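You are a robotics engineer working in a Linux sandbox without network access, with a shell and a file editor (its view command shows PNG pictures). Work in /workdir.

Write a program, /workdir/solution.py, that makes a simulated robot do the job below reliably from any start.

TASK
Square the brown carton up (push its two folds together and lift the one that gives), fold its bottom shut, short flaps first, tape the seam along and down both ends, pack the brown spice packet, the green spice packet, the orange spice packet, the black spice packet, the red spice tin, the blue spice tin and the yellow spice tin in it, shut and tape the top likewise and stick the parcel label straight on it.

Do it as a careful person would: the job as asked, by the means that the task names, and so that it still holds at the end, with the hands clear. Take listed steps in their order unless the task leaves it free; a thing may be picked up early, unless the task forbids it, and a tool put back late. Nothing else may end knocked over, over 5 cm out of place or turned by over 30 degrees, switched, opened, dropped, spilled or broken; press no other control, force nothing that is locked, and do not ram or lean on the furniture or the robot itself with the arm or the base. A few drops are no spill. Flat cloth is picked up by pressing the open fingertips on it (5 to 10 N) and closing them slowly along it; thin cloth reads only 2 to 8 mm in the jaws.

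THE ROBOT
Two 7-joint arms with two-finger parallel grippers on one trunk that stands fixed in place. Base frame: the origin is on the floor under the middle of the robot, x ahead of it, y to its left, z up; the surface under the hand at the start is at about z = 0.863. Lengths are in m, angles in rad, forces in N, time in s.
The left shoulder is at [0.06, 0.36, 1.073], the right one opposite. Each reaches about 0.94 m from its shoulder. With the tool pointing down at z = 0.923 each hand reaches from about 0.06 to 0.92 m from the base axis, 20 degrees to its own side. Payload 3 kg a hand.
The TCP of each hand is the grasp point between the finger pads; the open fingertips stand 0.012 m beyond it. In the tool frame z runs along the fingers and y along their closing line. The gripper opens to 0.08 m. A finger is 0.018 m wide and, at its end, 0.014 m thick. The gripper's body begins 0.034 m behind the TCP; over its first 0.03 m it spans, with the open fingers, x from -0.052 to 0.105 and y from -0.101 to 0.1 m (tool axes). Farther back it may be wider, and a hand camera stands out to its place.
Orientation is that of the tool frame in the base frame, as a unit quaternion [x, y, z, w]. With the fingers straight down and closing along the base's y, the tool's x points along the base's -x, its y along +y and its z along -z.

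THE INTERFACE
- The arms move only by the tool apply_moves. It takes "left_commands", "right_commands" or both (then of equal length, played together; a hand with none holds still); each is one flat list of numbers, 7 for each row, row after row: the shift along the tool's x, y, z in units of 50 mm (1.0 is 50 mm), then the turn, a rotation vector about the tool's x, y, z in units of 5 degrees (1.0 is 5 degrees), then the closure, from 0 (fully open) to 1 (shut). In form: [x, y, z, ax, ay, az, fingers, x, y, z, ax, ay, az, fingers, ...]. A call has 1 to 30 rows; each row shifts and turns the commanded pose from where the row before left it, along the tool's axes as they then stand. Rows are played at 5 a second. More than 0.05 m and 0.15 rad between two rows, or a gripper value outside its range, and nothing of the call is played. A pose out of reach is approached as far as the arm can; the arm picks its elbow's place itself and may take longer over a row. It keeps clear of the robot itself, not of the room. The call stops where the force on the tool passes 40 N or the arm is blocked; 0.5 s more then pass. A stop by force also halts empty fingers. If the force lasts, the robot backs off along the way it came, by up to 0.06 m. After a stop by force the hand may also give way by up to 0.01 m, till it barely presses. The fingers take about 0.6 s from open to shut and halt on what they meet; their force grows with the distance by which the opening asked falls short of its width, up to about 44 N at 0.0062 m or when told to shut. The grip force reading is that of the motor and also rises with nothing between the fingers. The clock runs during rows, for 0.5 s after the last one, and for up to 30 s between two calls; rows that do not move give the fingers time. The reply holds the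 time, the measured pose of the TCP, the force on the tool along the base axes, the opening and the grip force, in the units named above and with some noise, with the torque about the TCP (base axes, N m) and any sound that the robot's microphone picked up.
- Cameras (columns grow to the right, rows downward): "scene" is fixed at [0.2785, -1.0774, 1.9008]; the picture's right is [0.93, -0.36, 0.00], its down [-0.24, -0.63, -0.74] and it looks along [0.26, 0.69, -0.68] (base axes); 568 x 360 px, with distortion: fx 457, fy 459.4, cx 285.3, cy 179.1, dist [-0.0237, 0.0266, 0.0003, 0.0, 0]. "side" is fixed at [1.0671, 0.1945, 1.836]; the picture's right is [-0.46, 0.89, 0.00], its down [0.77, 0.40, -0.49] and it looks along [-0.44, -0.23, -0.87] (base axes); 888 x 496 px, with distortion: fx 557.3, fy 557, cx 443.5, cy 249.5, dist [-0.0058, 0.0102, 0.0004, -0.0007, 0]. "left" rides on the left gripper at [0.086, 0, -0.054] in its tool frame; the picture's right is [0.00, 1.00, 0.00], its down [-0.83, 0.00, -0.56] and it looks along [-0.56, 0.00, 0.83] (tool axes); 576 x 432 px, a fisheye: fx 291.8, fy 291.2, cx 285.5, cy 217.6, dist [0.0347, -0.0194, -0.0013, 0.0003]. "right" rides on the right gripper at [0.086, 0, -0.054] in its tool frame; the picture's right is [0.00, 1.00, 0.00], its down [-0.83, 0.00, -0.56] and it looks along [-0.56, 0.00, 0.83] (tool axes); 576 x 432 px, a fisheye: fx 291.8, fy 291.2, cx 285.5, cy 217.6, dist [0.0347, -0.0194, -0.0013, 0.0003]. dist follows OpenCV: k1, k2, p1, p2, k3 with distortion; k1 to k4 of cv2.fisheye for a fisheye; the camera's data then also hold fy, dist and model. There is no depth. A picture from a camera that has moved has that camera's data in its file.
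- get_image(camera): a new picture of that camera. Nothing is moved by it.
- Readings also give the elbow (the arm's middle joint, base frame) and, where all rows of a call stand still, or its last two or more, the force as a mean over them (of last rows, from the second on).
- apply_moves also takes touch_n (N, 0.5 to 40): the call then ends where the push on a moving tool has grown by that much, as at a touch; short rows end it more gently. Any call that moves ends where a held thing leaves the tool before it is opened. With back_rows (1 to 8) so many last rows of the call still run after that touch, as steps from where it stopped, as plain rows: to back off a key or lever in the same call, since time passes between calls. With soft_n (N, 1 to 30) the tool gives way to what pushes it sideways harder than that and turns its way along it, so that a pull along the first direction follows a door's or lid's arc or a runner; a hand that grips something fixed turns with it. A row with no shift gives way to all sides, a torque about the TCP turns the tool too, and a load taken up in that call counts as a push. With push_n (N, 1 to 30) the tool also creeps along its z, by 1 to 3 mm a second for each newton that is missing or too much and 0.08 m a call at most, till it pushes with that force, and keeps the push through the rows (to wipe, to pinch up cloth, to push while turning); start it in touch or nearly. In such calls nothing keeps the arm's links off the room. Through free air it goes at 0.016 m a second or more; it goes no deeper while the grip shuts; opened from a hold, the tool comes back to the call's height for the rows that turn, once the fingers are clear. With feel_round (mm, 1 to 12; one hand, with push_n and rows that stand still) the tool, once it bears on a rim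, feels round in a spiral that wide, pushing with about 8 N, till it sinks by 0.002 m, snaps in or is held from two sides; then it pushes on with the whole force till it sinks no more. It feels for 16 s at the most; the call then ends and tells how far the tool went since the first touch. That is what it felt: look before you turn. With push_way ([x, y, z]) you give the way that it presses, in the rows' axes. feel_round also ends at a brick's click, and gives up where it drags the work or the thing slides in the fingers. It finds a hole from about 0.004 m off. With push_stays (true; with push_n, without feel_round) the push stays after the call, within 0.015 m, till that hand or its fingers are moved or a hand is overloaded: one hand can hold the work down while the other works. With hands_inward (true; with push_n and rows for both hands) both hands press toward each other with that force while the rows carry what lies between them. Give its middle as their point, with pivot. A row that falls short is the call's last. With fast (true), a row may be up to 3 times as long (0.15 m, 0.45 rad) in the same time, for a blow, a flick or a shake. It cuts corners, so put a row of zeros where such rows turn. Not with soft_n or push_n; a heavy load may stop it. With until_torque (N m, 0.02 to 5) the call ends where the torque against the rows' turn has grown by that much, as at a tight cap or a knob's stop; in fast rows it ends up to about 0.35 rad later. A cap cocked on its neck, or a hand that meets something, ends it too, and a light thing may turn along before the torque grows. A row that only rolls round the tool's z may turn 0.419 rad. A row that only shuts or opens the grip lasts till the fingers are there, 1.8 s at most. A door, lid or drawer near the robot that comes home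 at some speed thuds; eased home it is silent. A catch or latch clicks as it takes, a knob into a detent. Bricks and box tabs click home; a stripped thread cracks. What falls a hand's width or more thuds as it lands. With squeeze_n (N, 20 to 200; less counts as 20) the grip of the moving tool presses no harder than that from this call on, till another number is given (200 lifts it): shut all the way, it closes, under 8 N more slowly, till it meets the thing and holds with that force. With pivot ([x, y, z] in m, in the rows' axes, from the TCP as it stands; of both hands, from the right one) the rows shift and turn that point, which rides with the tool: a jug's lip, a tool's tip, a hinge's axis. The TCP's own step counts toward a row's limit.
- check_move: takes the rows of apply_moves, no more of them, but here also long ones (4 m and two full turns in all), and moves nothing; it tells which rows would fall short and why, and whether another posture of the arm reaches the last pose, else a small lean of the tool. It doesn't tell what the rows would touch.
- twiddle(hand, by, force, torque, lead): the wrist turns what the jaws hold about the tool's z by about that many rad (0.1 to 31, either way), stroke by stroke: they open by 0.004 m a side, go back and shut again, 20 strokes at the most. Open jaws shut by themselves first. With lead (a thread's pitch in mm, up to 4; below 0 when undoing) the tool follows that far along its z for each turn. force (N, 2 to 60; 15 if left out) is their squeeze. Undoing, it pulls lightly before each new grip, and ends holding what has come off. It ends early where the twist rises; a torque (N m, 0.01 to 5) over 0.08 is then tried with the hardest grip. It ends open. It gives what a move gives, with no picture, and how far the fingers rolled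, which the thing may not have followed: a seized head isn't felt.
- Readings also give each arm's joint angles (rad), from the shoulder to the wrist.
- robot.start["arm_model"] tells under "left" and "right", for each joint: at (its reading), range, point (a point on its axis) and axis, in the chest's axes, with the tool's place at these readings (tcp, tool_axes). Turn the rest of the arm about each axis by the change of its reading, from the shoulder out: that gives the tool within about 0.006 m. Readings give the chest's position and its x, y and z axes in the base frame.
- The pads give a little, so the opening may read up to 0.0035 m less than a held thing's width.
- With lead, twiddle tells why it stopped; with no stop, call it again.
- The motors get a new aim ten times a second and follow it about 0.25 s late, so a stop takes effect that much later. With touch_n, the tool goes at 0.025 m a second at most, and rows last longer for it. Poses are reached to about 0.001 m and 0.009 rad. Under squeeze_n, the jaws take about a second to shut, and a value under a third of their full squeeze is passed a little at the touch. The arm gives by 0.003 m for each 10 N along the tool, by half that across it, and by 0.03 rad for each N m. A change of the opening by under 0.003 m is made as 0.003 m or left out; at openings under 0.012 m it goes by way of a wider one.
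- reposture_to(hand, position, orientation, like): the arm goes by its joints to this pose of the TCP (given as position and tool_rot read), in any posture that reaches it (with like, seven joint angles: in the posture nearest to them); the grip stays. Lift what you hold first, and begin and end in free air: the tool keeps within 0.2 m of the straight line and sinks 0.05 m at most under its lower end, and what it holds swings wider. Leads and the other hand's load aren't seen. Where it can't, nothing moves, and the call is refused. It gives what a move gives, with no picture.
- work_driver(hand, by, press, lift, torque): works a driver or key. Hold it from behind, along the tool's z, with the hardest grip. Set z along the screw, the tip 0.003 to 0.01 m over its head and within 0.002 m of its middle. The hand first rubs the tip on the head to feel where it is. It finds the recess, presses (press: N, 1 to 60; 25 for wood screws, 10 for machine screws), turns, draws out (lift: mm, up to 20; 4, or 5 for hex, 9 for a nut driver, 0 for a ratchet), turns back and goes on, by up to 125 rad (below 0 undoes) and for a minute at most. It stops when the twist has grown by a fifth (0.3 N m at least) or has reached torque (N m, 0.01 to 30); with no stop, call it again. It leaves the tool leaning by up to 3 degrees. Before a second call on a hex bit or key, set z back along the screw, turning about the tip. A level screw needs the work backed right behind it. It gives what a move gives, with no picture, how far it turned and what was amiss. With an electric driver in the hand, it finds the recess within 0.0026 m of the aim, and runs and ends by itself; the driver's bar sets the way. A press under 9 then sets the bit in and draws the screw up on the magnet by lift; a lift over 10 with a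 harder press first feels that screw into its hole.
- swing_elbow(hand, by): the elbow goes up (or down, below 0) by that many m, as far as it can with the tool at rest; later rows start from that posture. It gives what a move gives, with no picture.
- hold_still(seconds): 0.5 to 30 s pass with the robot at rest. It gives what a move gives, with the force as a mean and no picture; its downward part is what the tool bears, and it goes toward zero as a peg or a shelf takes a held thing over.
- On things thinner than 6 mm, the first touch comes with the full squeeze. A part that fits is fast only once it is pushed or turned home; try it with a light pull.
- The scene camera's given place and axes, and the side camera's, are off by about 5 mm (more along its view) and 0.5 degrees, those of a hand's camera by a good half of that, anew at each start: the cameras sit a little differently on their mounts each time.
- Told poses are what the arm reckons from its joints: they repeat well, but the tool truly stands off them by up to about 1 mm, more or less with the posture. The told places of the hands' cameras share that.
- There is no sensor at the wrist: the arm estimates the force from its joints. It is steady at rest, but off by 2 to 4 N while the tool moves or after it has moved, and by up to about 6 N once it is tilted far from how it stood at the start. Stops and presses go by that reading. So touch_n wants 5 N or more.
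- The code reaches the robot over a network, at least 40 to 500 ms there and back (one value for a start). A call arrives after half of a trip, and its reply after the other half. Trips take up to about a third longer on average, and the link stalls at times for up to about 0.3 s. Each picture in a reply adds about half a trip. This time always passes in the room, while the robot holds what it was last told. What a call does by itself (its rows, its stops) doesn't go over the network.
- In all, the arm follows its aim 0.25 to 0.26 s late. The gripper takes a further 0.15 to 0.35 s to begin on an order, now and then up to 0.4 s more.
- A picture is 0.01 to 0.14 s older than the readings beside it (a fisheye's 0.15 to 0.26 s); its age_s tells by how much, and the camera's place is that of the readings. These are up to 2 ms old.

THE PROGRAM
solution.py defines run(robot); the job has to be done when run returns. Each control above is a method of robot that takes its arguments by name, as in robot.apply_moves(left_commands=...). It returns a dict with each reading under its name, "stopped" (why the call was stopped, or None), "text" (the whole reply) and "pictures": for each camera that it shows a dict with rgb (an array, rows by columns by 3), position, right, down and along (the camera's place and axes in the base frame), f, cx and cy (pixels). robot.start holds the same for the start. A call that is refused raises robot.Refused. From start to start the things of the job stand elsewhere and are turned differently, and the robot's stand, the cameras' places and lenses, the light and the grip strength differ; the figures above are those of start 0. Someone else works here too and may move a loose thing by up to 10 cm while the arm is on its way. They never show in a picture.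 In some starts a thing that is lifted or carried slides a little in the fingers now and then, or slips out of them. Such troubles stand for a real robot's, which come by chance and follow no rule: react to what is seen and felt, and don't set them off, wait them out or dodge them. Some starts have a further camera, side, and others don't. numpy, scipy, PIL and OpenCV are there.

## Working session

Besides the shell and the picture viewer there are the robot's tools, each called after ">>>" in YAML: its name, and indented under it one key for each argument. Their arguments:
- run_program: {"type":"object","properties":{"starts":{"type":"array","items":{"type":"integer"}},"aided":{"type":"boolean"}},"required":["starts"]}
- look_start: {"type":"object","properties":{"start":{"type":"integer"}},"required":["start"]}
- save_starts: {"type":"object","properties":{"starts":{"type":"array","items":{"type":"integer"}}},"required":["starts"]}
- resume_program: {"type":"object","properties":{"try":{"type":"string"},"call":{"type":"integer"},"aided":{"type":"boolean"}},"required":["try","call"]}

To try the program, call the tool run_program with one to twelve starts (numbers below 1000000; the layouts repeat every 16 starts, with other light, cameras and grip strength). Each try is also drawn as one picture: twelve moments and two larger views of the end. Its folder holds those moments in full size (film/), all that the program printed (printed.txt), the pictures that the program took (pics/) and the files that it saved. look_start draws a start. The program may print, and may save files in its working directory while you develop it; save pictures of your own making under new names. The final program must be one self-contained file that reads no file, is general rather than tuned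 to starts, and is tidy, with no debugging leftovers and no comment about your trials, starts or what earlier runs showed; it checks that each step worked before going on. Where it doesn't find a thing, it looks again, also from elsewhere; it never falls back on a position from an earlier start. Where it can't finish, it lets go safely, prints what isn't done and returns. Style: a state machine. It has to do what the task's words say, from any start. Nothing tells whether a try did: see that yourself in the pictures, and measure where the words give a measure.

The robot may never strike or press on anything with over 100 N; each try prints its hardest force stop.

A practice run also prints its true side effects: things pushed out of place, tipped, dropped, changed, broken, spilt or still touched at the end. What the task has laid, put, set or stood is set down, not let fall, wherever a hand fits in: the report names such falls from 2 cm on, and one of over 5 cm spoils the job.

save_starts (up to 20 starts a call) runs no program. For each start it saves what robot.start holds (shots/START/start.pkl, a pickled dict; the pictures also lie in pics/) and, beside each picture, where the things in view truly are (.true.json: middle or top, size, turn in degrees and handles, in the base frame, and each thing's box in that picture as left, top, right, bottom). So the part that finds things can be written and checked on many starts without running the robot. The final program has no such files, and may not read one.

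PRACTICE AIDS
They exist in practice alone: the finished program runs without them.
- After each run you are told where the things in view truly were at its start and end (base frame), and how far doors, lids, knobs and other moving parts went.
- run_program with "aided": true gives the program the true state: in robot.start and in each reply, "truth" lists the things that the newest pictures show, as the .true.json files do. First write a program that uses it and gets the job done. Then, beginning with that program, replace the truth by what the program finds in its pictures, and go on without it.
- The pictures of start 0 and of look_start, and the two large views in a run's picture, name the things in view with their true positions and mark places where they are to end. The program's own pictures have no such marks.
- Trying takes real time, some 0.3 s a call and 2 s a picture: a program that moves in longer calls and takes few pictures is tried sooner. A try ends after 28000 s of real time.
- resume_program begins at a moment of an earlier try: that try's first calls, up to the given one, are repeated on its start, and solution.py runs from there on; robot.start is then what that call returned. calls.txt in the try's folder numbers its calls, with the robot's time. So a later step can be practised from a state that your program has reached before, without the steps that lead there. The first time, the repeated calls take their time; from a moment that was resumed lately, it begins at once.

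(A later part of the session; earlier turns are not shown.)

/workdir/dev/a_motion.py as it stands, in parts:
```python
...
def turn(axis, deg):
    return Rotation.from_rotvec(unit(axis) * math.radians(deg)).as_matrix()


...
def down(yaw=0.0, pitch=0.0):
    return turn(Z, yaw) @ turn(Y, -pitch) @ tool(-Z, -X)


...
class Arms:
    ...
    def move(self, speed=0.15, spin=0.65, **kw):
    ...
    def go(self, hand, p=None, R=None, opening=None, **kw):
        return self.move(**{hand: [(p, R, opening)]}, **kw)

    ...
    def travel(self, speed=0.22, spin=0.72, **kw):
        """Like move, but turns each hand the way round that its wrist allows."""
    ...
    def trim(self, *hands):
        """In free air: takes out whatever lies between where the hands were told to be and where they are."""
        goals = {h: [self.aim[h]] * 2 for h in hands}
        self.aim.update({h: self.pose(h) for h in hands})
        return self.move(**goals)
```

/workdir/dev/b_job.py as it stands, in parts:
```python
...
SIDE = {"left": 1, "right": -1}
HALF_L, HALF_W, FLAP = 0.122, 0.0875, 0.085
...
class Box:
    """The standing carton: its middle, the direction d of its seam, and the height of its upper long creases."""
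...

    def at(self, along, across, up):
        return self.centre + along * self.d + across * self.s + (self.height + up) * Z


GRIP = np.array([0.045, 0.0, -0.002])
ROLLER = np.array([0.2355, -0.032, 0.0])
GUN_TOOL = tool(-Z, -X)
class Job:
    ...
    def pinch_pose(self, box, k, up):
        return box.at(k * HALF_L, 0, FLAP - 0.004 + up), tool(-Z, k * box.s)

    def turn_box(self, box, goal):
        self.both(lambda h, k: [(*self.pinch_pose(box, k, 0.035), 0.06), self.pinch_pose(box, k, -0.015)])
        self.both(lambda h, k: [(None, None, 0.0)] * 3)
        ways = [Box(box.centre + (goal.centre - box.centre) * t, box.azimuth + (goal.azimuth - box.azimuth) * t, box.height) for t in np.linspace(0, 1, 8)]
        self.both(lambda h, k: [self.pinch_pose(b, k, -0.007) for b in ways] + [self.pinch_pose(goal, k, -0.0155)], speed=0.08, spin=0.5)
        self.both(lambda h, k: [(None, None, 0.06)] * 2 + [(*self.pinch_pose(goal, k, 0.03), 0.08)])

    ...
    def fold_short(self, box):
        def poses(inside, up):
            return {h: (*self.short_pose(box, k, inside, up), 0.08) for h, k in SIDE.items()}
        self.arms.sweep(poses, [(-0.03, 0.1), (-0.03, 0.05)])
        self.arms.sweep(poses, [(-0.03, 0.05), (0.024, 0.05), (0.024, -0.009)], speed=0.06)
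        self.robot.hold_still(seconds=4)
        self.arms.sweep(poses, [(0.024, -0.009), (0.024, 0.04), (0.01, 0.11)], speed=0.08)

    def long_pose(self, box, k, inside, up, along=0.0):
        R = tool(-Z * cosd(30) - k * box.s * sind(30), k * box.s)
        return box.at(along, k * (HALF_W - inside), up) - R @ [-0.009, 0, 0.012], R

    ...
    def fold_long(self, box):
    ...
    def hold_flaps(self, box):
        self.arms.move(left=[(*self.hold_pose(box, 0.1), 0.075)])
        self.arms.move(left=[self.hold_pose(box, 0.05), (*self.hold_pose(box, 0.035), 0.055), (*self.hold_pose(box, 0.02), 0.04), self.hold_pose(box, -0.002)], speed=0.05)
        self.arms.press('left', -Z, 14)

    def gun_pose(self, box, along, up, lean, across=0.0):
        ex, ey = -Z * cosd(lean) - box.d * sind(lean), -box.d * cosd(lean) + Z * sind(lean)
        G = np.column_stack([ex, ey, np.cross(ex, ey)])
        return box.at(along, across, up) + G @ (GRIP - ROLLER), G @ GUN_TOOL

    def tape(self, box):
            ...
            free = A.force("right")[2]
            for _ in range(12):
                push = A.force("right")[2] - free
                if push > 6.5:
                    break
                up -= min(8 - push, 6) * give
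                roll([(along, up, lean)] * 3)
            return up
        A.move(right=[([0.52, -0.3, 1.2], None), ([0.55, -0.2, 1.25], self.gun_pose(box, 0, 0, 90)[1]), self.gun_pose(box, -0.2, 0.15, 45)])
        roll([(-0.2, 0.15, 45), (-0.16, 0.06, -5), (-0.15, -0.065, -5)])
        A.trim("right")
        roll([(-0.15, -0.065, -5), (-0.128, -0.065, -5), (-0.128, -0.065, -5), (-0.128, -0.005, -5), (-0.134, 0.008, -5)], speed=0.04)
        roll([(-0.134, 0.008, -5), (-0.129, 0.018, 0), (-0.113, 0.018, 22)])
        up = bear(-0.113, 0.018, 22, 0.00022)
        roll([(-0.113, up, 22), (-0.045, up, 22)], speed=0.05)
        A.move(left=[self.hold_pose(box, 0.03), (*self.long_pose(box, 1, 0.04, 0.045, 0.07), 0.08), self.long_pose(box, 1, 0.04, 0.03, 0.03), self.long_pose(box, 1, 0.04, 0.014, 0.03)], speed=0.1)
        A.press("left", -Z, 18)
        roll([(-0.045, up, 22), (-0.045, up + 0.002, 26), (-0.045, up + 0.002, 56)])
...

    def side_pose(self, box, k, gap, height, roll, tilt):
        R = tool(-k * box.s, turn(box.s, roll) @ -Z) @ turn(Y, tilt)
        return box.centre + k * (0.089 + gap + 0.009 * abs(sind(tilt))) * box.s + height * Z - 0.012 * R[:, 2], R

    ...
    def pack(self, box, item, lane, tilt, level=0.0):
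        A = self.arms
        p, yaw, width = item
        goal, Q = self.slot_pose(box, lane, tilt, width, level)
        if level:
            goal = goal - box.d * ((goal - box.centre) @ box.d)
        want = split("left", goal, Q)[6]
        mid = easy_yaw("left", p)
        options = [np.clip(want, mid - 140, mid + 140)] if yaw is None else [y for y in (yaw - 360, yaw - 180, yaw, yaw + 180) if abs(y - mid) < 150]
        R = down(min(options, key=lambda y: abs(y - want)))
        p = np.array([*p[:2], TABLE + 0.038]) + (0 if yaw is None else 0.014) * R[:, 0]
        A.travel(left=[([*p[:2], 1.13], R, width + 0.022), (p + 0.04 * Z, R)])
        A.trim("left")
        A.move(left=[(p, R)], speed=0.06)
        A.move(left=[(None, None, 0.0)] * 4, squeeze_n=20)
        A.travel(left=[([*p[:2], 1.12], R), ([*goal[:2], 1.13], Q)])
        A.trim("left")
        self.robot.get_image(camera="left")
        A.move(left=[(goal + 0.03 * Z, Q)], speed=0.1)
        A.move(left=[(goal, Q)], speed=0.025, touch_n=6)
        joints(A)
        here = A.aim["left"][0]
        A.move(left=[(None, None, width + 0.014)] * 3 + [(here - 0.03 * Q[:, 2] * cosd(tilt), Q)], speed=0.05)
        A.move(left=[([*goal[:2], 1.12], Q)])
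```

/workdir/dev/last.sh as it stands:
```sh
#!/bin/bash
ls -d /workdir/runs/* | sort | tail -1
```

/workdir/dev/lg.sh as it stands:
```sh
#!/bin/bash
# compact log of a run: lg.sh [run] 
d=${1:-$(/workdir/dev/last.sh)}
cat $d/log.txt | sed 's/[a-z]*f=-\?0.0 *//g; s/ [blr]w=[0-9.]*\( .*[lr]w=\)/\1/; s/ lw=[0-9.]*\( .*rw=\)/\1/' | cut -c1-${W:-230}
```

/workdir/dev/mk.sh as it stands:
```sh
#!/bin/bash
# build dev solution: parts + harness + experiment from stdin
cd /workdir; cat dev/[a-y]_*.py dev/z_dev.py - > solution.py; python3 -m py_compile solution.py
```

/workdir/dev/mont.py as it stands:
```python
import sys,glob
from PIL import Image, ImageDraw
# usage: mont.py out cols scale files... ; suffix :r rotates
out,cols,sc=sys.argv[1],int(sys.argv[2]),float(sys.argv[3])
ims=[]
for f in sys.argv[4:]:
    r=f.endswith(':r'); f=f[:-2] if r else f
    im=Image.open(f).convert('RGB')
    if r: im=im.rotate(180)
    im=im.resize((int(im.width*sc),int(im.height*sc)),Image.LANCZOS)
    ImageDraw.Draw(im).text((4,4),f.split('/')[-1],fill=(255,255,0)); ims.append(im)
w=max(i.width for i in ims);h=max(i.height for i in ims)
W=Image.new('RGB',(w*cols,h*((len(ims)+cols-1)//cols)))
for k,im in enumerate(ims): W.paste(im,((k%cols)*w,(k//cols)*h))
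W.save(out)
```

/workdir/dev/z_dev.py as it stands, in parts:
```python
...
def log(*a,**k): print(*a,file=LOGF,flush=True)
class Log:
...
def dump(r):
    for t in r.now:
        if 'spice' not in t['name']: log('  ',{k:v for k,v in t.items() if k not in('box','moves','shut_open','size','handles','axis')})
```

>>> resume_program:
  try: "runs/034_start12"
  call: 179
  aided: true

```text
start 12: the program crashed; ended at 360 s after 8 calls; force stops 1, the hardest at 54 N; side effects: parcel right top is still touched; picture: runs/036_start12/film.png
truly, at the start (base frame, m): brown carton middle [0.602, 0.064, 0.865], turned -101.0 degrees; spice packet middle [0.744, 0.444, 0.882], turned 120.0 degrees; brown carton inside top [0.558, 0.072, 0.951], turned -101.0 degrees; spice packet middle [0.47, 0.273, 0.882], turned -100.0 degrees; spice packet middle [0.468, 0.425, 0.882], turned 10.0 degrees; spice packet middle [0.712, 0.275, 0.882], turned -146.0 degrees; spice tin middle [0.392, 0.135, 0.882], turned -170.0 degrees; spice tin middle [0.362, 0.234, 0.882], turned -122.0 degrees; spice tin middle [0.604, 0.298, 0.882], turned -111.0 degrees; parcel label middle [0.671, -0.505, 0.938], turned -93.0 degrees; brown carton back top flap middle [0.663, -0.12, 0.875], turned to 0.0 degrees (shut 90.0, open 0.0); brown carton back wall middle [0.571, -0.103, 0.875], turned to 178.0 degrees (shut 90.0, open 0.0); brown carton right top flap middle [0.653, -0.154, 0.868], turned to -0.0 degrees (shut 90.0, open 0.0); brown carton front top flap middle [0.694, 0.047, 0.865], turned to 0.0 degrees (shut 90.0, open 0.0); brown carton back bottom flap middle [0.479, -0.086, 0.875], turned to 0.0 degrees (shut 90.0, open 0.0); brown carton left top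 flap middle [0.697, 0.082, 0.872], turned to 0.0 degrees (shut 90.0, open 0.0)
truly, at the end (base frame, m): brown carton middle [0.499, -0.052, 0.915], turned 149.0 degrees; spice packet middle [0.744, 0.444, 0.882], turned 120.0 degrees; brown carton inside top [0.544, 0.022, 0.871], turned 149.0 degrees; spice packet middle [0.47, 0.273, 0.882], turned -100.0 degrees; spice packet middle [0.468, 0.425, 0.882], turned 10.0 degrees; spice packet middle [0.712, 0.275, 0.882], turned -146.0 degrees; spice tin middle [0.392, 0.135, 0.882], turned -170.0 degrees; spice tin middle [0.362, 0.234, 0.882], turned -122.0 degrees; spice tin middle [0.604, 0.298, 0.882], turned -111.0 degrees; parcel label middle [0.671, -0.505, 0.938], turned -93.0 degrees; brown carton right top flap middle [0.441, 0.085, 1.005], turned to 2.0 degrees (shut 90.0, open 0.0); brown carton right wall middle [0.44, 0.086, 0.915], turned to 89.2 degrees (shut 90.0, open 0.0); brown carton right bottom flap middle [0.477, 0.064, 0.869], turned to 89.9 degrees (shut 90.0, open 0.0); brown carton back top flap middle [0.587, 0.096, 1.009], turned to 1.3 degrees (shut 90.0, open 0.0); brown carton front top flap middle [0.5, -0.051, 1.009], turned to 1.4 degrees (shut 90.0, open 0.0); brown carton back wall middle [0.588, 0.097, 0.915], turned to 90.8 degrees (shut 90.0, open 0.0)
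truly, parts that move: brown carton back top flap turns from 90 (shut) to 0 (open) degrees: 0 at the start, 0 to 1.3 on the way, 1.3 at the end; brown carton back wall turns from 90 (shut) to 0 (open) degrees: 178 at the start, 90.8 to 178 on the way, 90.8 at the end; brown carton right top flap turns from 90 (shut) to 0 (open) degrees: -0 at the start, -0.2 to 2 on the way, 2 at the end; brown carton front top flap turns from 90 (shut) to 0 (open) degrees: 0 at the start, 0 to 1.5 on the way, 1.4 at the end; brown carton back bottom flap turns from 90 (shut) to 0 (open) degrees: 0 at the start, 0 to 90.2 on the way, 90.2 at the end; brown carton left top flap turns from 90 (shut) to 0 (open) degrees: 0 at the start, -0.2 to 0.1 on the way, -0 at the end; brown carton left wall turns from 90 (shut) to 0 (open) degrees: 89.2 at the start, 89.2 to 89.2 on the way, 89.2 at the end; brown carton right wall turns from 90 (shut) to 0 (open) degrees: 89.2 at the start, 89.2 to 89.2 on the way, 89.2 at the end
Traceback (most recent call last):
  File "solution.py", line 396, in run
    j.pack(box,(np.array([*T[k],0.9]),None,0.048),-1,tilt); rep()
    ~~~~~~^^^^^^^^^^^^^^^^^^^^^^^^^^^^^^^^^^^^^^^^^^^^^^^^
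  File "solution.py", line 320, in pack
    A.travel(left=[([*p[:2], 1.13], R, width + 0.022), (p + 0.04 * Z, R)])
    ~~~~~~~~^^^^^^^^^^^^^^^^^^^^^^^^^^^^^^^^^^^^^^^^^^^^^^^^^^^^^^^^^^^^^^
  File "solution.py", line 136, in travel
    return self.sweep(poses, np.hstack(keys), speed, spin, **kw)
           ~~~~~~~~~~^^^^^^^^^^^^^^^^^^^^^^^^^^^^^^^^^^^^^^^^^^^
  File "solution.py", line 121, in sweep
    return self.move(speed, spin, **{h: [s[h] for s in steps] for h in steps[0]}, **kw)
           ~~~~~~~~~^^^^^^^^^^^^^^^^^^^^^^^^^^^^^^^^^^^^^^^^^^^^^^^^^^^^^^^^^^^^^^^^^^^
  File "solution.py", line 101, in move
    self.last = self.robot.apply_moves(**{h + "_commands": [float(x) for r in rows[h][i:i + 30] for x in r] for h in rows}, **kw)
                ~~~~~~~~~~~~~~~~~~~~~~^^^^^^^^^^^^^^^^^^^^^^^^^^^^^^^^^^^^^^^^^^^^^^^^^^^^^^^^^^^^^^^^^^^^^^^^^^^^^^^^^^^^^^^^^^^
  File "solution.py", line 371, in call
    s._r.get_image(camera='scene'); raise RuntimeError('stop')
                                    ^^^^^^^^^^^^^^^^^^^^^^^^^^
RuntimeError: stop
```

```bash
cd /workdir
python3 - <<'E'
s=open('dev/b_job.py').read()
s=s.replace('''    def at(self, along, across, up):''','''    def distance(self, points):
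        """How far the nearest of some points lies outside the walls, seen from above."""
        v = np.asarray(points)[..., :2] - self.centre[:2]
        return np.hypot(np.maximum(abs(v @ self.d[:2]) - HALF_L, 0), np.maximum(abs(v @ self.s[:2]) - HALF_W, 0)).min()

    def at(self, along, across, up):''')
s=s.replace('''GRIP = ''','''HAND_OUTLINE = np.array([(x, y, 0) for x, w in ((0.105, 0.015), (0.06, 0.015), (0.042, 0.09), (0.042, 0.045), (0, 0.101), (-0.042, 0.09), (-0.042, 0.045), (-0.052, 0.016)) for y in (-w, w)])
GRIP = ''')
s=s.replace('''        options = [np.clip(want, mid - 140, mid + 140)] if yaw is None else [y for y in (yaw - 360, yaw - 180, yaw, yaw + 180) if abs(y - mid) < 150]
        R = down(min(options, key=lambda y: abs(y - want)))
''','''        options = [y for y in (range(-360, 360, 10) if yaw is None else (yaw - 360, yaw - 180, yaw, yaw + 180)) if abs(y - mid) < 150]
        R = down(min(options, key=lambda y: abs(y - want) - 30000 * min(box.distance(p + HAND_OUTLINE @ down(y).T), 0.03)))
''')
open('dev/b_job.py','w').write(s)
E
dev/mk.sh <<'E'
def run(robot):
    r=Log(robot); j=Job(r); A=j.arms
    box=Box((0.5392,0.0322),171.7,0.103)
    new=Box((0.52,-0.05),143,0.103)
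    A.travel(**{h:[j.pinch_pose(box,k,0.1)] for h,k in SIDE.items()})
    j.turn_box(box,new); box=new
    A.travel(right=[([0.5,-0.35,1.2],down(0))],left=[([0.5,0.1,1.2],down(0))])
    r.get_image(camera='left')
    dump(r)
    P=[((0.47,0.273),-100),((0.468,0.425),10),((0.712,0.275),-146),((0.744,0.444),120)]
    T=[(0.392,0.135),(0.362,0.234),(0.604,0.298)]
    def rep():
        A.travel(left=[(box.at(0.03,0.0,0.16),down(-30))]); r.get_image(camera='left')
        for t in r.now:
            if 'spice' in t['name']:
                v=np.array(t['centre'])-box.centre
                if abs(v@box.s)<0.09 and abs(v@box.d)<0.12: log('     ',t['name'],'e%.3f n%.3f z%.3f'%(v@box.d,v@box.s,v[2]),t['yaw'],t['tilt'])
    for k,tilt in enumerate((37,12,-5)):
        j.pack(box,(np.array([*T[k],0.9]),None,0.048),-1,tilt); rep()
    for k,tilt in enumerate((37,12,-5)):
        j.pack(box,(np.array([*P[k][0],0.9]),P[k][1],0.044),1,tilt); rep()
    j.pack(box,(np.array([*P[3][0],0.9]),P[3][1],0.044),1,0,0.038); rep()
E
```

```text
(no output)
```

>>> resume_program:
  try: "runs/034_start12"
  call: 179
  aided: true

```text
start 12: the program ran to its end; ended at 535 s after 98 calls; force stops 0; side effects: none; picture: runs/037_start12/film.png
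truly, at the start (base frame, m): brown carton middle [0.602, 0.064, 0.865], turned -101.0 degrees; spice packet middle [0.744, 0.444, 0.882], turned 120.0 degrees; brown carton inside top [0.558, 0.072, 0.951], turned -101.0 degrees; spice packet middle [0.47, 0.273, 0.882], turned -100.0 degrees; spice packet middle [0.468, 0.425, 0.882], turned 10.0 degrees; spice packet middle [0.712, 0.275, 0.882], turned -146.0 degrees; spice tin middle [0.392, 0.135, 0.882], turned -170.0 degrees; spice tin middle [0.362, 0.234, 0.882], turned -122.0 degrees; spice tin middle [0.604, 0.298, 0.882], turned -111.0 degrees; parcel label middle [0.671, -0.505, 0.938], turned -93.0 degrees; brown carton back top flap middle [0.663, -0.12, 0.875], turned to 0.0 degrees (shut 90.0, open 0.0); brown carton back wall middle [0.571, -0.103, 0.875], turned to 178.0 degrees (shut 90.0, open 0.0); brown carton right top flap middle [0.653, -0.154, 0.868], turned to -0.0 degrees (shut 90.0, open 0.0); brown carton front top flap middle [0.694, 0.047, 0.865], turned to 0.0 degrees (shut 90.0, open 0.0); brown carton back bottom flap middle [0.479, -0.086, 0.875], turned to 0.0 degrees (shut 90.0, open 0.0); brown carton left top flap middle [0.697, 0.082, 0.872], turned to 0.0 degrees (shut 90.0, open 0.0)
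truly, at the end (base frame, m): brown carton middle [0.465, -0.116, 0.915], turned 142.0 degrees; spice packet middle [0.544, -0.016, 0.925], turned -126.0 degrees; brown carton inside top [0.518, -0.047, 0.871], turned 142.0 degrees; spice packet middle [0.472, 0.037, 0.889], turned -129.0 degrees; spice packet middle [0.513, 0.005, 0.889], turned 53.0 degrees; spice packet middle [0.559, -0.028, 0.888], turned -128.0 degrees; spice tin middle [0.434, -0.018, 0.89], turned 134.0 degrees; spice tin middle [0.477, -0.052, 0.889], turned -119.0 degrees; spice tin middle [0.517, -0.084, 0.888], turned -109.0 degrees; parcel label middle [0.671, -0.505, 0.938], turned -93.0 degrees; brown carton front top flap middle [0.465, -0.116, 1.009], turned to 0.5 degrees (shut 90.0, open 0.0); brown carton back top flap middle [0.568, 0.022, 1.009], turned to 1.3 degrees (shut 90.0, open 0.0); brown carton right top flap middle [0.42, 0.028, 1.005], turned to 0.1 degrees (shut 90.0, open 0.0); brown carton left top flap middle [0.614, -0.122, 1.005], turned to -1.5 degrees (shut 90.0, open 0.0); brown carton back wall middle [0.569, 0.023, 0.915], turned to 90.8 degrees (shut 90.0, open 0.0); brown carton right wall middle [0.42, 0.028, 0.915], turned to 89.2 degrees (shut 90.0, open 0.0)
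truly, parts that move: brown carton back top flap turns from 90 (shut) to 0 (open) degrees: 0 at the start, 0 to 1.3 on the way, 1.3 at the end; brown carton back wall turns from 90 (shut) to 0 (open) degrees: 178 at the start, 90.8 to 178 on the way, 90.8 at the end; brown carton right top flap turns from 90 (shut) to 0 (open) degrees: -0 at the start, -0.2 to 0.1 on the way, 0.1 at the end; brown carton front top flap turns from 90 (shut) to 0 (open) degrees: 0 at the start, 0 to 1.5 on the way, 0.5 at the end; brown carton back bottom flap turns from 90 (shut) to 0 (open) degrees: 0 at the start, 0 to 90.2 on the way, 90.1 at the end; brown carton left top flap turns from 90 (shut) to 0 (open) degrees: 0 at the start, -1.5 to 0.1 on the way, -1.5 at the end; brown carton left wall turns from 90 (shut) to 0 (open) degrees: 89.2 at the start, 89.2 to 89.2 on the way, 89.2 at the end; brown carton right wall turns from 90 (shut) to 0 (open) degrees: 89.2 at the start, 89.2 to 89.2 on the way, 89.2 at the end
```

```bash
cd /workdir; grep -E "spice|heard|J |STOP|touch" runs/037_start12/log.txt | sed 's/C(0.*rtf=[-0-9.]*//' | cut -c1-200; P=runs/037_start12/pics; python3 dev/mont.py v/m.png 4 0.8 $(ls $P/*left.png | sed -n '1p;2p;3p;7p;8p;9p;13p;15p' | sed 's/$/:r/')
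```

```text
   J [0.618, 0.63, 0.176, 1.543, -0.017, 1.614, -1.419] [-0.389, -0.403, 0.342, 2.129, 0.134, 1.396, -0.103]
      spice tin e0.083 n-0.026 z0.027 133.0 0
   J [0.934, 0.44, -0.18, 1.854, 0.117, 1.066, -1.517] [-0.387, -0.401, 0.342, 2.129, 0.133, 1.396, -0.101]
      spice tin e0.084 n-0.025 z0.027 133.0 0
      spice tin e0.029 n-0.028 z0.026 -120.0 8
#42  t427 L(0.5205,-0.0830,0.9228) F(1.2,-0.6,-1.5) o0.0473 C(0.468,-0.119,0.915) y142 t90 bbf=90.2 bw=90.8 fbf=90.2 ftf=1.4 lbf=89.9 lw=89.2 STOP:stopped in row 6 (left hand): the force on the tool c
   J [1.079, 0.429, -0.328, 1.934, 0.187, 0.719, -1.571] [-0.386, -0.401, 0.34, 2.129, 0.133, 1.396, -0.101]
      spice tin e0.087 n-0.026 z0.027 133.0 0
      spice tin e0.033 n-0.028 z0.026 -120.0 7
      spice tin e-0.019 n-0.028 z0.025 -109.0 6
   J [0.937, 0.641, -0.319, 1.559, 0.168, 1.625, 1.489] [-0.386, -0.401, 0.34, 2.129, 0.133, 1.396, -0.101]
      spice packet e0.084 n0.040 z0.026 -128.0 0
      spice tin e0.087 n-0.026 z0.027 133.0 0
      spice tin e0.033 n-0.028 z0.026 -120.0 7
      spice tin e-0.019 n-0.028 z0.025 -109.0 6
   J [0.771, 0.428, -0.098, 1.871, 0.059, 1.058, 1.574] [-0.384, -0.403, 0.339, 2.131, 0.133, 1.396, -0.101]
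      spice packet e0.089 n0.040 z0.026 -129.0 0
      spice packet e0.030 n0.040 z0.025 54.0 7
      spice tin e0.087 n-0.026 z0.027 133.0 0
      spice tin e0.033 n-0.028 z0.026 -120.0 7
      spice tin e-0.019 n-0.028 z0.025 -109.0 6
#81  t502 L(0.5523,-0.0405,0.9205) F(0.5,-2.7,-1.5) o0.0430 C(0.466,-0.117,0.915) y142 t90 bbf=90.1 btf=1.3 bw=90.8 fbf=90.1 lbf=89.9 lw=89.2 STOP:stopped in row 6 (left hand): the force on the tool c
   J [0.78, 0.401, -0.101, 1.953, 0.056, 0.705, 1.573] [-0.382, -0.401, 0.339, 2.131, 0.133, 1.396, -0.099]
      spice packet e0.091 n0.041 z0.026 -129.0 0
      spice packet e0.039 n0.040 z0.026 53.0 10
      spice packet e-0.018 n0.041 z0.025 -128.0 6
      spice tin e0.088 n-0.026 z0.027 134.0 0
      spice tin e0.033 n-0.027 z0.026 -119.0 7
      spice tin e-0.018 n-0.029 z0.025 -109.0 6
   J [0.834, 0.34, -0.159, 1.95, 0.065, 0.859, 1.576] [-0.382, -0.403, 0.337, 2.131, 0.131, 1.396, -0.099]
      spice packet e0.001 n0.042 z0.062 -126.0 2
      spice packet e0.091 n0.041 z0.026 -129.0 0
      spice packet e0.039 n0.040 z0.026 53.0 10
      spice packet e-0.018 n0.041 z0.025 -128.0 6
      spice tin e0.088 n-0.026 z0.027 134.0 0
      spice tin e0.033 n-0.027 z0.026 -119.0 7
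      spice tin e-0.018 n-0.029 z0.025 -109.0 6
```

View /workdir/v/m.png

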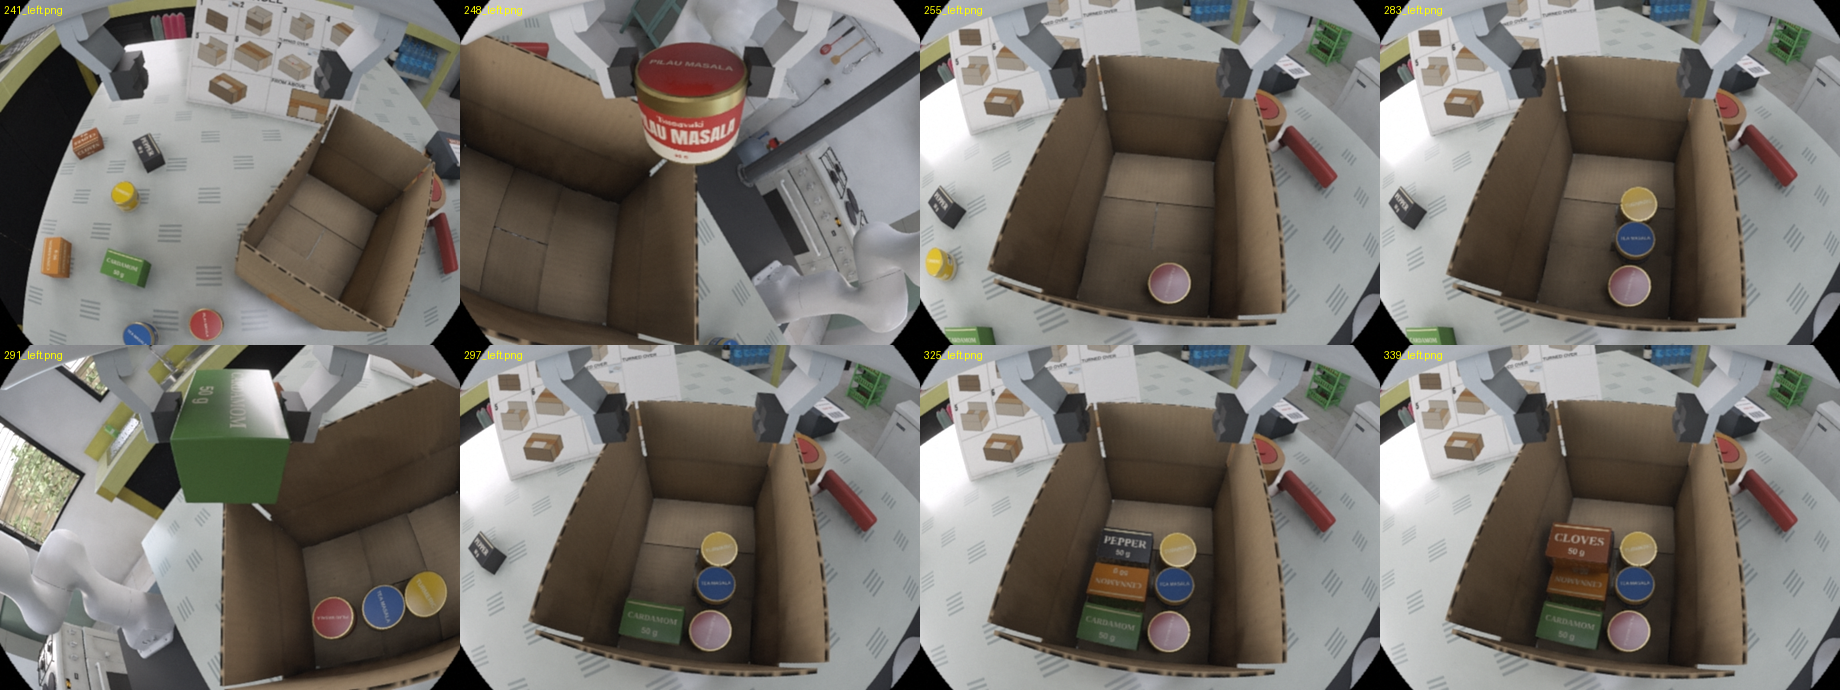

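```bash
cd /workdir
tail -1 runs/037_start12/calls.txt
python3 - <<'E'
s=open('dev/b_job.py').read()
s=s.replace("(0.024, 0.05), (0.024, -0.009)]","(0.024, 0.05), (0.024, -0.014)]").replace("[(0.024, -0.009), (0.024, 0.04)","[(0.024, -0.014), (0.024, 0.04)")
s=s.replace('''        A.move(right=[([0.52, -0.3, 1.2], None), ([0.55, -0.2, 1.25], self.gun_pose(box, 0, 0, 90)[1]), self.gun_pose(box, -0.2, 0.15, 45)])
''','''        A.travel(right=[([0.52, -0.3, 1.2], None), ([0.55, -0.2, 1.25], self.gun_pose(box, 0, 0, 90)[1]), self.gun_pose(box, -0.2, 0.15, 45)])
''')
s=s.replace('''    def side_pose''','''    def take_gun(self, origin, yaw):
        A, G = self.arms, turn(Z, yaw)
        g, R = origin + G @ GRIP, G @ GUN_TOOL
        A.travel(right=[(g + 0.2 * Z, R, 0.05), (g + 0.05 * Z, R)])
        A.trim("right")
        A.go("right", g)
        A.move(right=[(None, None, 0.0)] * 4, squeeze_n=200)
        A.move(right=[(g + 0.03 * Z, R), (g + 0.25 * Z, R)], speed=0.1)

    def return_gun(self, box, origin, yaw):
        A, G = self.arms, turn(Z, yaw)
        g, R = origin + G @ GRIP, G @ GUN_TOOL
        A.travel(right=[self.gun_pose(box, 0.15, 0.1, 70), ([0.45, -0.2, 1.25], self.gun_pose(box, 0, 0, 90)[1]), ([0.5, -0.33, 1.2], R), (g + 0.03 * Z, R)])
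        A.trim("right")
        A.go("right", g + 0.001 * Z, speed=0.04)
        A.move(right=[(None, None, 0.05)] * 3 + [(g + 0.15 * Z, R)])

    def side_pose''')
s=s.replace("GRIP = np.array([0.045,","GRIP = np.array([0.05,")
open('dev/b_job.py','w').write(s)
E
dev/mk.sh <<'E'
def run(robot):
    r=Log(robot); j=Job(r); A=j.arms
    box=Box((0.517,-0.0468),142.5,0.103)
    new=Box((0.535,0.02),170,0.103)
    A.travel(**{h:[j.pinch_pose(box,k,0.1)] for h,k in SIDE.items()})
    j.turn_box(box,new); box=new
    r.get_image(camera='scene'); dump(r)
    j.fold_short(box)
    r.get_image(camera='scene')
    j.fold_long(box)
    r.get_image(camera='scene')
    j.hold_flaps(box)
    r.get_image(camera='left'); dump(r)
    o=np.array([0.465,-0.3454,0.892])
    j.take_gun(o,-3.3)
    j.tape(box)
    j.return_gun(box,o,-3.3)
    A.move(left=[j.long_pose(box,1,0.04,0.06,0.03)]); A.travel(left=[([0.40,0.15,1.1],down()),([0.30,0.07,1.05],down())])
    r.get_image(camera='left')
    r.get_image(camera='scene')
E
```

```text
277 534.7 s get_image
```

>>> resume_program:
  try: "runs/037_start12"
  call: 277
  aided: true

```text
start 12: the program ran to its end; ended at 666 s after 57 calls; force stops 0; side effects: none; picture: runs/038_start12/film.png
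truly, at the start (base frame, m): brown carton middle [0.602, 0.064, 0.865], turned -101.0 degrees; spice packet middle [0.744, 0.444, 0.882], turned 120.0 degrees; brown carton inside top [0.558, 0.072, 0.951], turned -101.0 degrees; spice packet middle [0.47, 0.273, 0.882], turned -100.0 degrees; spice packet middle [0.468, 0.425, 0.882], turned 10.0 degrees; spice packet middle [0.712, 0.275, 0.882], turned -146.0 degrees; spice tin middle [0.392, 0.135, 0.882], turned -170.0 degrees; spice tin middle [0.362, 0.234, 0.882], turned -122.0 degrees; spice tin middle [0.604, 0.298, 0.882], turned -111.0 degrees; parcel label middle [0.671, -0.505, 0.938], turned -93.0 degrees; brown carton back top flap middle [0.663, -0.12, 0.875], turned to 0.0 degrees (shut 90.0, open 0.0); brown carton back wall middle [0.571, -0.103, 0.875], turned to 178.0 degrees (shut 90.0, open 0.0); brown carton right top flap middle [0.653, -0.154, 0.868], turned to -0.0 degrees (shut 90.0, open 0.0); brown carton front top flap middle [0.694, 0.047, 0.865], turned to 0.0 degrees (shut 90.0, open 0.0); brown carton back bottom flap middle [0.479, -0.086, 0.875], turned to 0.0 degrees (shut 90.0, open 0.0); brown carton left top flap middle [0.697, 0.082, 0.872], turned to 0.0 degrees (shut 90.0, open 0.0)
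truly, at the end (base frame, m): brown carton middle [0.522, -0.067, 0.915], turned 170.0 degrees; spice packet middle [0.546, 0.058, 0.925], turned -99.0 degrees; spice packet middle [0.458, 0.072, 0.889], turned -102.0 degrees; spice packet middle [0.509, 0.063, 0.889], turned 81.0 degrees; spice packet middle [0.565, 0.055, 0.888], turned -100.0 degrees; spice tin middle [0.449, 0.006, 0.89], turned 161.0 degrees; spice tin middle [0.503, -0.005, 0.889], turned -92.0 degrees; spice tin middle [0.553, -0.014, 0.888], turned -82.0 degrees; parcel label middle [0.671, -0.505, 0.938], turned -93.0 degrees; red tape gun middle [0.563, -0.335, 0.892], turned -3.0 degrees; brown carton right wall middle [0.416, 0.04, 0.915], turned to 89.2 degrees (shut 90.0, open 0.0); brown carton right top flap middle [0.459, 0.033, 0.962], turned to 90.0 degrees (shut 90.0, open 0.0); brown carton right bottom flap middle [0.459, 0.033, 0.868], turned to 89.7 degrees (shut 90.0, open 0.0); brown carton back top flap middle [0.543, 0.062, 0.966], turned to 90.3 degrees (shut 90.0, open 0.0); brown carton front top flap middle [0.529, -0.025, 0.966], turned to 90.2 degrees (shut 90.0, open 0.0); label feeder middle [0.697, -0.506, 0.9], turned -93.0 degrees
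truly, parts that move: brown carton back top flap turns from 90 (shut) to 0 (open) degrees: 0 at the start, 0 to 90.3 on the way, 90.3 at the end; brown carton back wall turns from 90 (shut) to 0 (open) degrees: 178 at the start, 90.8 to 178 on the way, 90.8 at the end; brown carton right top flap turns from 90 (shut) to 0 (open) degrees: -0 at the start, -0.2 to 119.7 on the way, 90 at the end; brown carton front top flap turns from 90 (shut) to 0 (open) degrees: 0 at the start, 0 to 90.3 on the way, 90.2 at the end; brown carton back bottom flap turns from 90 (shut) to 0 (open) degrees: 0 at the start, 0 to 90.2 on the way, 90 at the end; brown carton left top flap turns from 90 (shut) to 0 (open) degrees: 0 at the start, -1.5 to 117.1 on the way, 90 at the end; brown carton left wall turns from 90 (shut) to 0 (open) degrees: 89.2 at the start, 89.2 to 89.2 on the way, 89.2 at the end; brown carton right wall turns from 90 (shut) to 0 (open) degrees: 89.2 at the start, 89.2 to 89.2 on the way, 89.2 at the end
```

```bash
cd /workdir; W=210 dev/lg.sh | grep -v "{'name" | sed 's/[a-z]bf=[-0-9.]* //g; s/t90 //'; P=runs/038_start12/pics; python3 dev/mont.py v/m.png 3 1 $(ls $P/*.png | sed 's/left.png$/left.png:r/') runs/038_start12/film/0[5-8]*
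```

```text
#1  t538 L(0.4202,0.0281,1.1478) F(0.6,-1.3,-0.6) o0.0581 R(0.6132,-0.1200,1.1466) F(-0.2,1.4,-1.6) o0.0801 C(0.465,-0.116,0.915) y142 btf=1.3 ftf=0.5 ltf=-1.5 rtf=0.1 rw=89.2  
#2  t540 L(0.4211,0.0280,1.0319) F(0.0,-2.2,-1.1) o0.0609 R(0.6135,-0.1207,1.0316) F(-0.6,2.6,-0.3) o0.0598 C(0.465,-0.116,0.915) y142 btf=1.3 ftf=0.5 ltf=-1.5 rtf=0.1 rw=89.2  
#3  t544 L(0.4209,0.0282,1.0319) F(0.2,-1.7,-1.0) o0.0035 R(0.6133,-0.1210,1.0318) F(-1.6,1.6,-0.4) o0.0032 C(0.465,-0.116,0.915) y142 btf=1.3 ftf=0.5 rw=89.2  
#4  t548 L(0.4159,0.0420,1.0318) F(-1.4,1.5,-2.1) o0.0035 R(0.6550,-0.0012,1.0321) F(-0.7,-1.2,-2.3) o0.0032 C(0.521,-0.066,0.915) y170 btf=1.3 ftf=0.5 ltf=0.1 rtf=0.3 rw=89.2  
#5  t550 L(0.4151,0.0416,1.0774) F(-0.1,-1.2,-2.4) o0.0798 R(0.6545,-0.0012,1.0776) F(-1.3,0.7,-0.7) o0.0801 C(0.521,-0.066,0.915) y170 btf=1.3 ftf=0.5 ltf=0.2 rtf=0.3 rw=89.2  
#6 img scene C(0.521,-0.066,0.915) y170 btf=1.3 ftf=0.5 ltf=0.2 rtf=0.3 rw=89.2
#7  t552 L(0.3393,0.0549,1.0247) F(-0.3,-0.6,-0.7) o0.0798 R(0.7306,-0.0147,1.0252) F(-0.8,1.5,0.1) o0.0801 C(0.521,-0.066,0.915) y170 ltf=0.2 rtf=0.3 rw=89.2  
#8  t554 L(0.3945,0.0442,0.9657) F(1.2,-1.1,9.9) o0.0801 R(0.6758,-0.0037,0.9659) F(-4.7,2.3,8.9) o0.0801 C(0.521,-0.066,0.915) y170 ltf=115.1 rtf=116.9 rw=89.2  
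#9 hold_still t559 L(0.3942,0.0444,0.9651) F(0.1,-1.7,8.8) o0.0801 R(0.6760,-0.0038,0.9654) F(-3.8,2.4,7.8) o0.0801 C(0.521,-0.066,0.915) y170 ltf=117.1 rtf=119.7 rw=89.2  
#10  t562 L(0.3781,0.0476,1.0845) F(-1.5,-2.0,-2.1) o0.0798 R(0.6863,-0.0072,1.0957) F(0.4,0.8,-0.5) o0.0801 C(0.521,-0.066,0.915) y170 btf=1.3 ftf=0.5 ltf=67.8 rtf=69.2 rw=89.2  
#11 img scene C(0.521,-0.066,0.915) y170 btf=1.3 ftf=0.5 ltf=67.8 rtf=69.2 rw=89.2
#12  t564 L(0.5434,0.0644,1.0282) F(-0.4,-1.4,-2.6) o0.0798 R(0.5131,-0.0993,1.0474) F(-2.3,-1.9,-2.7) o0.0801 C(0.521,-0.066,0.915) y170 btf=1.3 bw=90.8 ftf=0.5 ltf=67.8 rtf=69.2  
#13  t566 L(0.5443,0.0646,0.9679) F(1.4,-1.7,2.1) o0.0801 C(0.521,-0.066,0.915) y170 btf=1.3 bw=90.8 ftf=0.5 ltf=97.1 rtf=97.2  
#14  t570 R(0.5275,-0.0267,0.9837) F(1.9,2.3,4.4) o0.0798 C(0.522,-0.066,0.915) y170 btf=1.3 bw=90.8 ftf=88.3 ltf=97.0 rtf=97.4  
#15  t573 L(0.5560,0.1397,1.0474) F(0.3,-1.6,-0.5) o0.0798 C(0.522,-0.066,0.915) y170 btf=1.4 bw=90.8 ftf=88.7 ltf=89.7 rtf=89.6  
#16  t577 L(0.5443,0.0661,0.9845) F(0.1,-4.7,6.5) o0.0798 C(0.521,-0.067,0.915) y170 btf=87.3 bw=90.8 ftf=89.2 ltf=89.7 rtf=89.7  
#17 hold_still t579 L(0.5443,0.0661,0.9843) F(0.4,-5.2,5.9) o0.0798 R(0.5269,-0.0279,0.9831) F(-0.3,0.6,2.6) o0.0798 C(0.521,-0.067,0.915) y170 btf=87.7 bw=90.8 ftf=89.2 ltf=89.7 rtf=89.7  
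#18  t582 L(0.5616,0.1696,1.0721) F(-0.2,-2.2,-1.9) o0.0798 R(0.5081,-0.1288,1.0720) F(0.1,-0.3,-0.8) o0.0801 C(0.521,-0.067,0.915) y170 btf=47.4 bw=90.8 ftf=51.6 ltf=88.0 rtf=87.7  
#19 img scene C(0.521,-0.067,0.915) y170 btf=47.4 bw=90.8 ftf=51.6 ltf=88.0 rtf=87.7
#20  t585 L(0.4654,0.0327,1.0803) F(-0.3,-1.0,-0.1) o0.0749 C(0.521,-0.067,0.915) y170 btf=47.4 ftf=51.6 ltf=88.0 rtf=87.7 rw=89.2  
#21  t588 L(0.4664,0.0323,0.9823) F(-1.7,0.1,8.9) o0.0403 C(0.521,-0.067,0.915) y170 btf=90.2 ftf=90.1 rtf=89.9 rw=89.2  
#22  t590 L(0.4663,0.0322,0.9820) F(-1.9,0.7,12.9) o0.0403 C(0.521,-0.067,0.915) y170 btf=90.3 ftf=90.3 rtf=90.0 rw=89.2  
#23 img left C(0.521,-0.067,0.915) y170 btf=90.3 ftf=90.3 rtf=90.0 rw=89.2
#24  t594 R(0.5147,-0.3487,0.9412) F(-0.3,2.0,-0.1) o0.0493 C(0.521,-0.067,0.915) y170 btf=90.3 ftf=90.3 rtf=90.0 rw=89.2  
#25  t595 R(0.5142,-0.3487,0.9392) F(-0.1,0.4,0.6) o0.0493 C(0.521,-0.067,0.915) y170 btf=90.3 ftf=90.3 rtf=90.0 rw=89.2  
#26  t596 R(0.5143,-0.3489,0.8889) F(-1.0,0.1,-1.0) o0.0493 C(0.521,-0.067,0.915) y170 btf=90.3 ftf=90.3 rtf=90.0 rw=89.2  
#27  t598 R(0.5147,-0.3484,0.8892) F(-2.2,0.9,0.0) o0.0220 C(0.521,-0.067,0.915) y170 btf=90.3 ftf=90.3 rtf=90.0 rw=89.2  
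#28  t601 R(0.5143,-0.3474,1.1397) F(-0.7,0.6,-4.5) o0.0220 C(0.521,-0.067,0.915) y170 btf=90.3 ftf=90.3 rtf=90.0 rw=89.2  
#29  t606 R(0.6239,0.0067,1.2676) F(0.2,-3.2,-6.1) o0.0220 C(0.521,-0.067,0.915) y170 btf=90.3 ftf=90.3 rtf=90.0 rw=89.2  
#30  t609 R(0.7288,-0.0113,1.0815) F(1.4,-3.9,-7.1) o0.0220 C(0.521,-0.067,0.915) y170 btf=90.3 ftf=90.3 rtf=90.0 rw=89.2  
#31  t610 R(0.7302,-0.0128,1.0819) F(0.6,-4.1,-6.4) o0.0220 C(0.521,-0.067,0.915) y170 btf=90.3 ftf=90.3 rtf=90.0 rw=89.2  
#32  t614 R(0.7149,-0.0094,1.1556) F(2.6,-2.7,-5.9) o0.0220 C(0.521,-0.067,0.915) y170 btf=90.3 ftf=90.3 rtf=90.0 rw=89.2  heard: rip, snap, rip
#33  t615 R(0.6076,0.0084,1.1674) F(0.5,-4.3,-6.0) o0.0220 C(0.521,-0.067,0.915) y170 btf=90.3 ftf=90.3 rtf=90.0 rw=89.2  
#34  t616 R(0.6076,0.0093,1.1681) F(2.1,-2.7,-6.6) o0.0220 C(0.521,-0.067,0.915) y170 btf=90.3 ftf=90.3 rtf=90.0 rw=89.2  
#35  t618 R(0.6074,0.0095,1.1671) F(2.5,-2.7,-4.1) o0.0220 C(0.521,-0.067,0.915) y170 btf=90.3 ftf=90.3 rtf=90.0 rw=89.2  
#36  t619 R(0.6076,0.0097,1.1669) F(2.1,-1.7,0.5) o0.0220 C(0.521,-0.067,0.915) y170 btf=90.3 ftf=90.3 rtf=90.0 rw=89.2  heard: rip
#37  t621 R(0.5410,0.0211,1.1667) F(2.6,-3.5,-0.8) o0.0220 C(0.521,-0.067,0.915) y170 btf=90.3 ftf=90.3 rtf=90.0 rw=89.2  heard: rip
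#38  t625 L(0.5163,0.0866,0.9826) F(0.3,-2.5,6.2) o0.0794 C(0.521,-0.067,0.915) y170 btf=90.3 bw=90.8 ftf=90.3 rtf=90.0  
#39  t628 L(0.5164,0.0866,0.9824) F(-5.1,-2.2,18.0) o0.0794 C(0.521,-0.067,0.915) y170 btf=90.3 bw=90.8 ftf=90.3 rtf=90.0  
#40  t630 R(0.4459,0.0374,1.1137) F(3.5,-1.4,-4.9) o0.0220 C(0.521,-0.067,0.915) y170 btf=90.3 bw=90.8 ftf=90.3 rtf=90.0  
#41  t631 R(0.4459,0.0373,1.1137) F(1.3,-3.3,-5.8) o0.0220 C(0.521,-0.067,0.915) y170 btf=90.3 bw=90.8 ftf=90.3 rtf=90.0  
#42  t633 R(0.4462,0.0374,1.1121) F(1.7,-2.7,-1.6) o0.0220 C(0.521,-0.067,0.915) y170 btf=90.3 bw=90.8 ftf=90.3 rtf=90.0  
#43  t634 R(0.4464,0.0374,1.1100) F(0.3,-3.1,0.7) o0.0220 C(0.521,-0.067,0.915) y170 btf=90.3 bw=90.8 ftf=90.3 rtf=90.0  
#44  t635 R(0.4463,0.0374,1.1099) F(0.3,-3.1,0.8) o0.0220 C(0.521,-0.067,0.915) y170 btf=90.3 bw=90.8 ftf=90.3 rtf=90.0  
#45  t639 R(0.2888,0.0652,1.1093) F(1.6,-3.6,0.4) o0.0220 C(0.521,-0.067,0.915) y170 btf=90.3 bw=90.8 ftf=90.3 rtf=90.0  heard: rip, rip, rip
#46  t642 R(0.2604,0.0697,1.0882) F(0.6,-2.9,-6.1) o0.0220 C(0.521,-0.067,0.915) y170 btf=90.3 bw=90.8 ftf=90.3 rtf=90.0  
#47  t644 R(0.2730,0.0680,1.0319) F(-3.7,-3.9,-5.3) o0.0220 C(0.522,-0.067,0.915) y170 btf=90.3 bw=90.8 ftf=90.2 rtf=90.0  heard: rip, snap, rip
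#48  t648 R(0.2440,0.0732,1.1563) F(0.5,-4.1,-6.7) o0.0220 C(0.522,-0.067,0.915) y170 btf=90.3 bw=90.8 ftf=90.2 rtf=90.0  heard: snap
#49  t654 R(0.5128,-0.3455,0.9599) F(-0.5,1.8,-1.8) o0.0220 C(0.522,-0.067,0.915) y170 btf=90.3 bw=90.8 ftf=90.2 rtf=90.0  
#50  t655 R(0.5148,-0.3476,0.9199) F(-0.8,1.0,-6.2) o0.0220 C(0.522,-0.067,0.915) y170 btf=90.3 bw=90.8 ftf=90.2 rtf=90.0  
#51  t656 R(0.5145,-0.3495,0.9198) F(-1.2,2.2,-4.7) o0.0220 C(0.522,-0.067,0.915) y170 btf=90.3 bw=90.8 ftf=90.2 rtf=90.0  
#52  t658 R(0.5145,-0.3492,0.8914) F(-2.2,1.7,-3.8) o0.0220 C(0.522,-0.067,0.915) y170 btf=90.3 bw=90.8 ftf=90.2 rtf=90.0  
#53  t660 R(0.5145,-0.3489,1.0398) F(0.0,1.4,-0.7) o0.0500 C(0.522,-0.067,0.915) y170 btf=90.3 bw=90.8 ftf=90.2 ltf=90.0 rtf=90.0  
#54  t661 L(0.5155,0.0848,1.0234) F(0.1,-1.7,-1.0) o0.0794 C(0.522,-0.067,0.915) y170 btf=90.3 ftf=90.2 ltf=90.0 rtf=90.0 rw=89.2  
#55  t666 L(0.2998,0.0691,1.0419) F(-0.3,-0.8,-1.7) o0.0794 C(0.522,-0.067,0.915) y170 btf=90.3 ftf=90.2 rtf=90.0 rw=89.2  
#56 img left C(0.522,-0.067,0.915) y170 btf=90.3 ftf=90.2 rtf=90.0 rw=89.2
#57 img scene C(0.522,-0.067,0.915) y170 btf=90.3 ftf=90.2 rtf=90.0 rw=89.2
```

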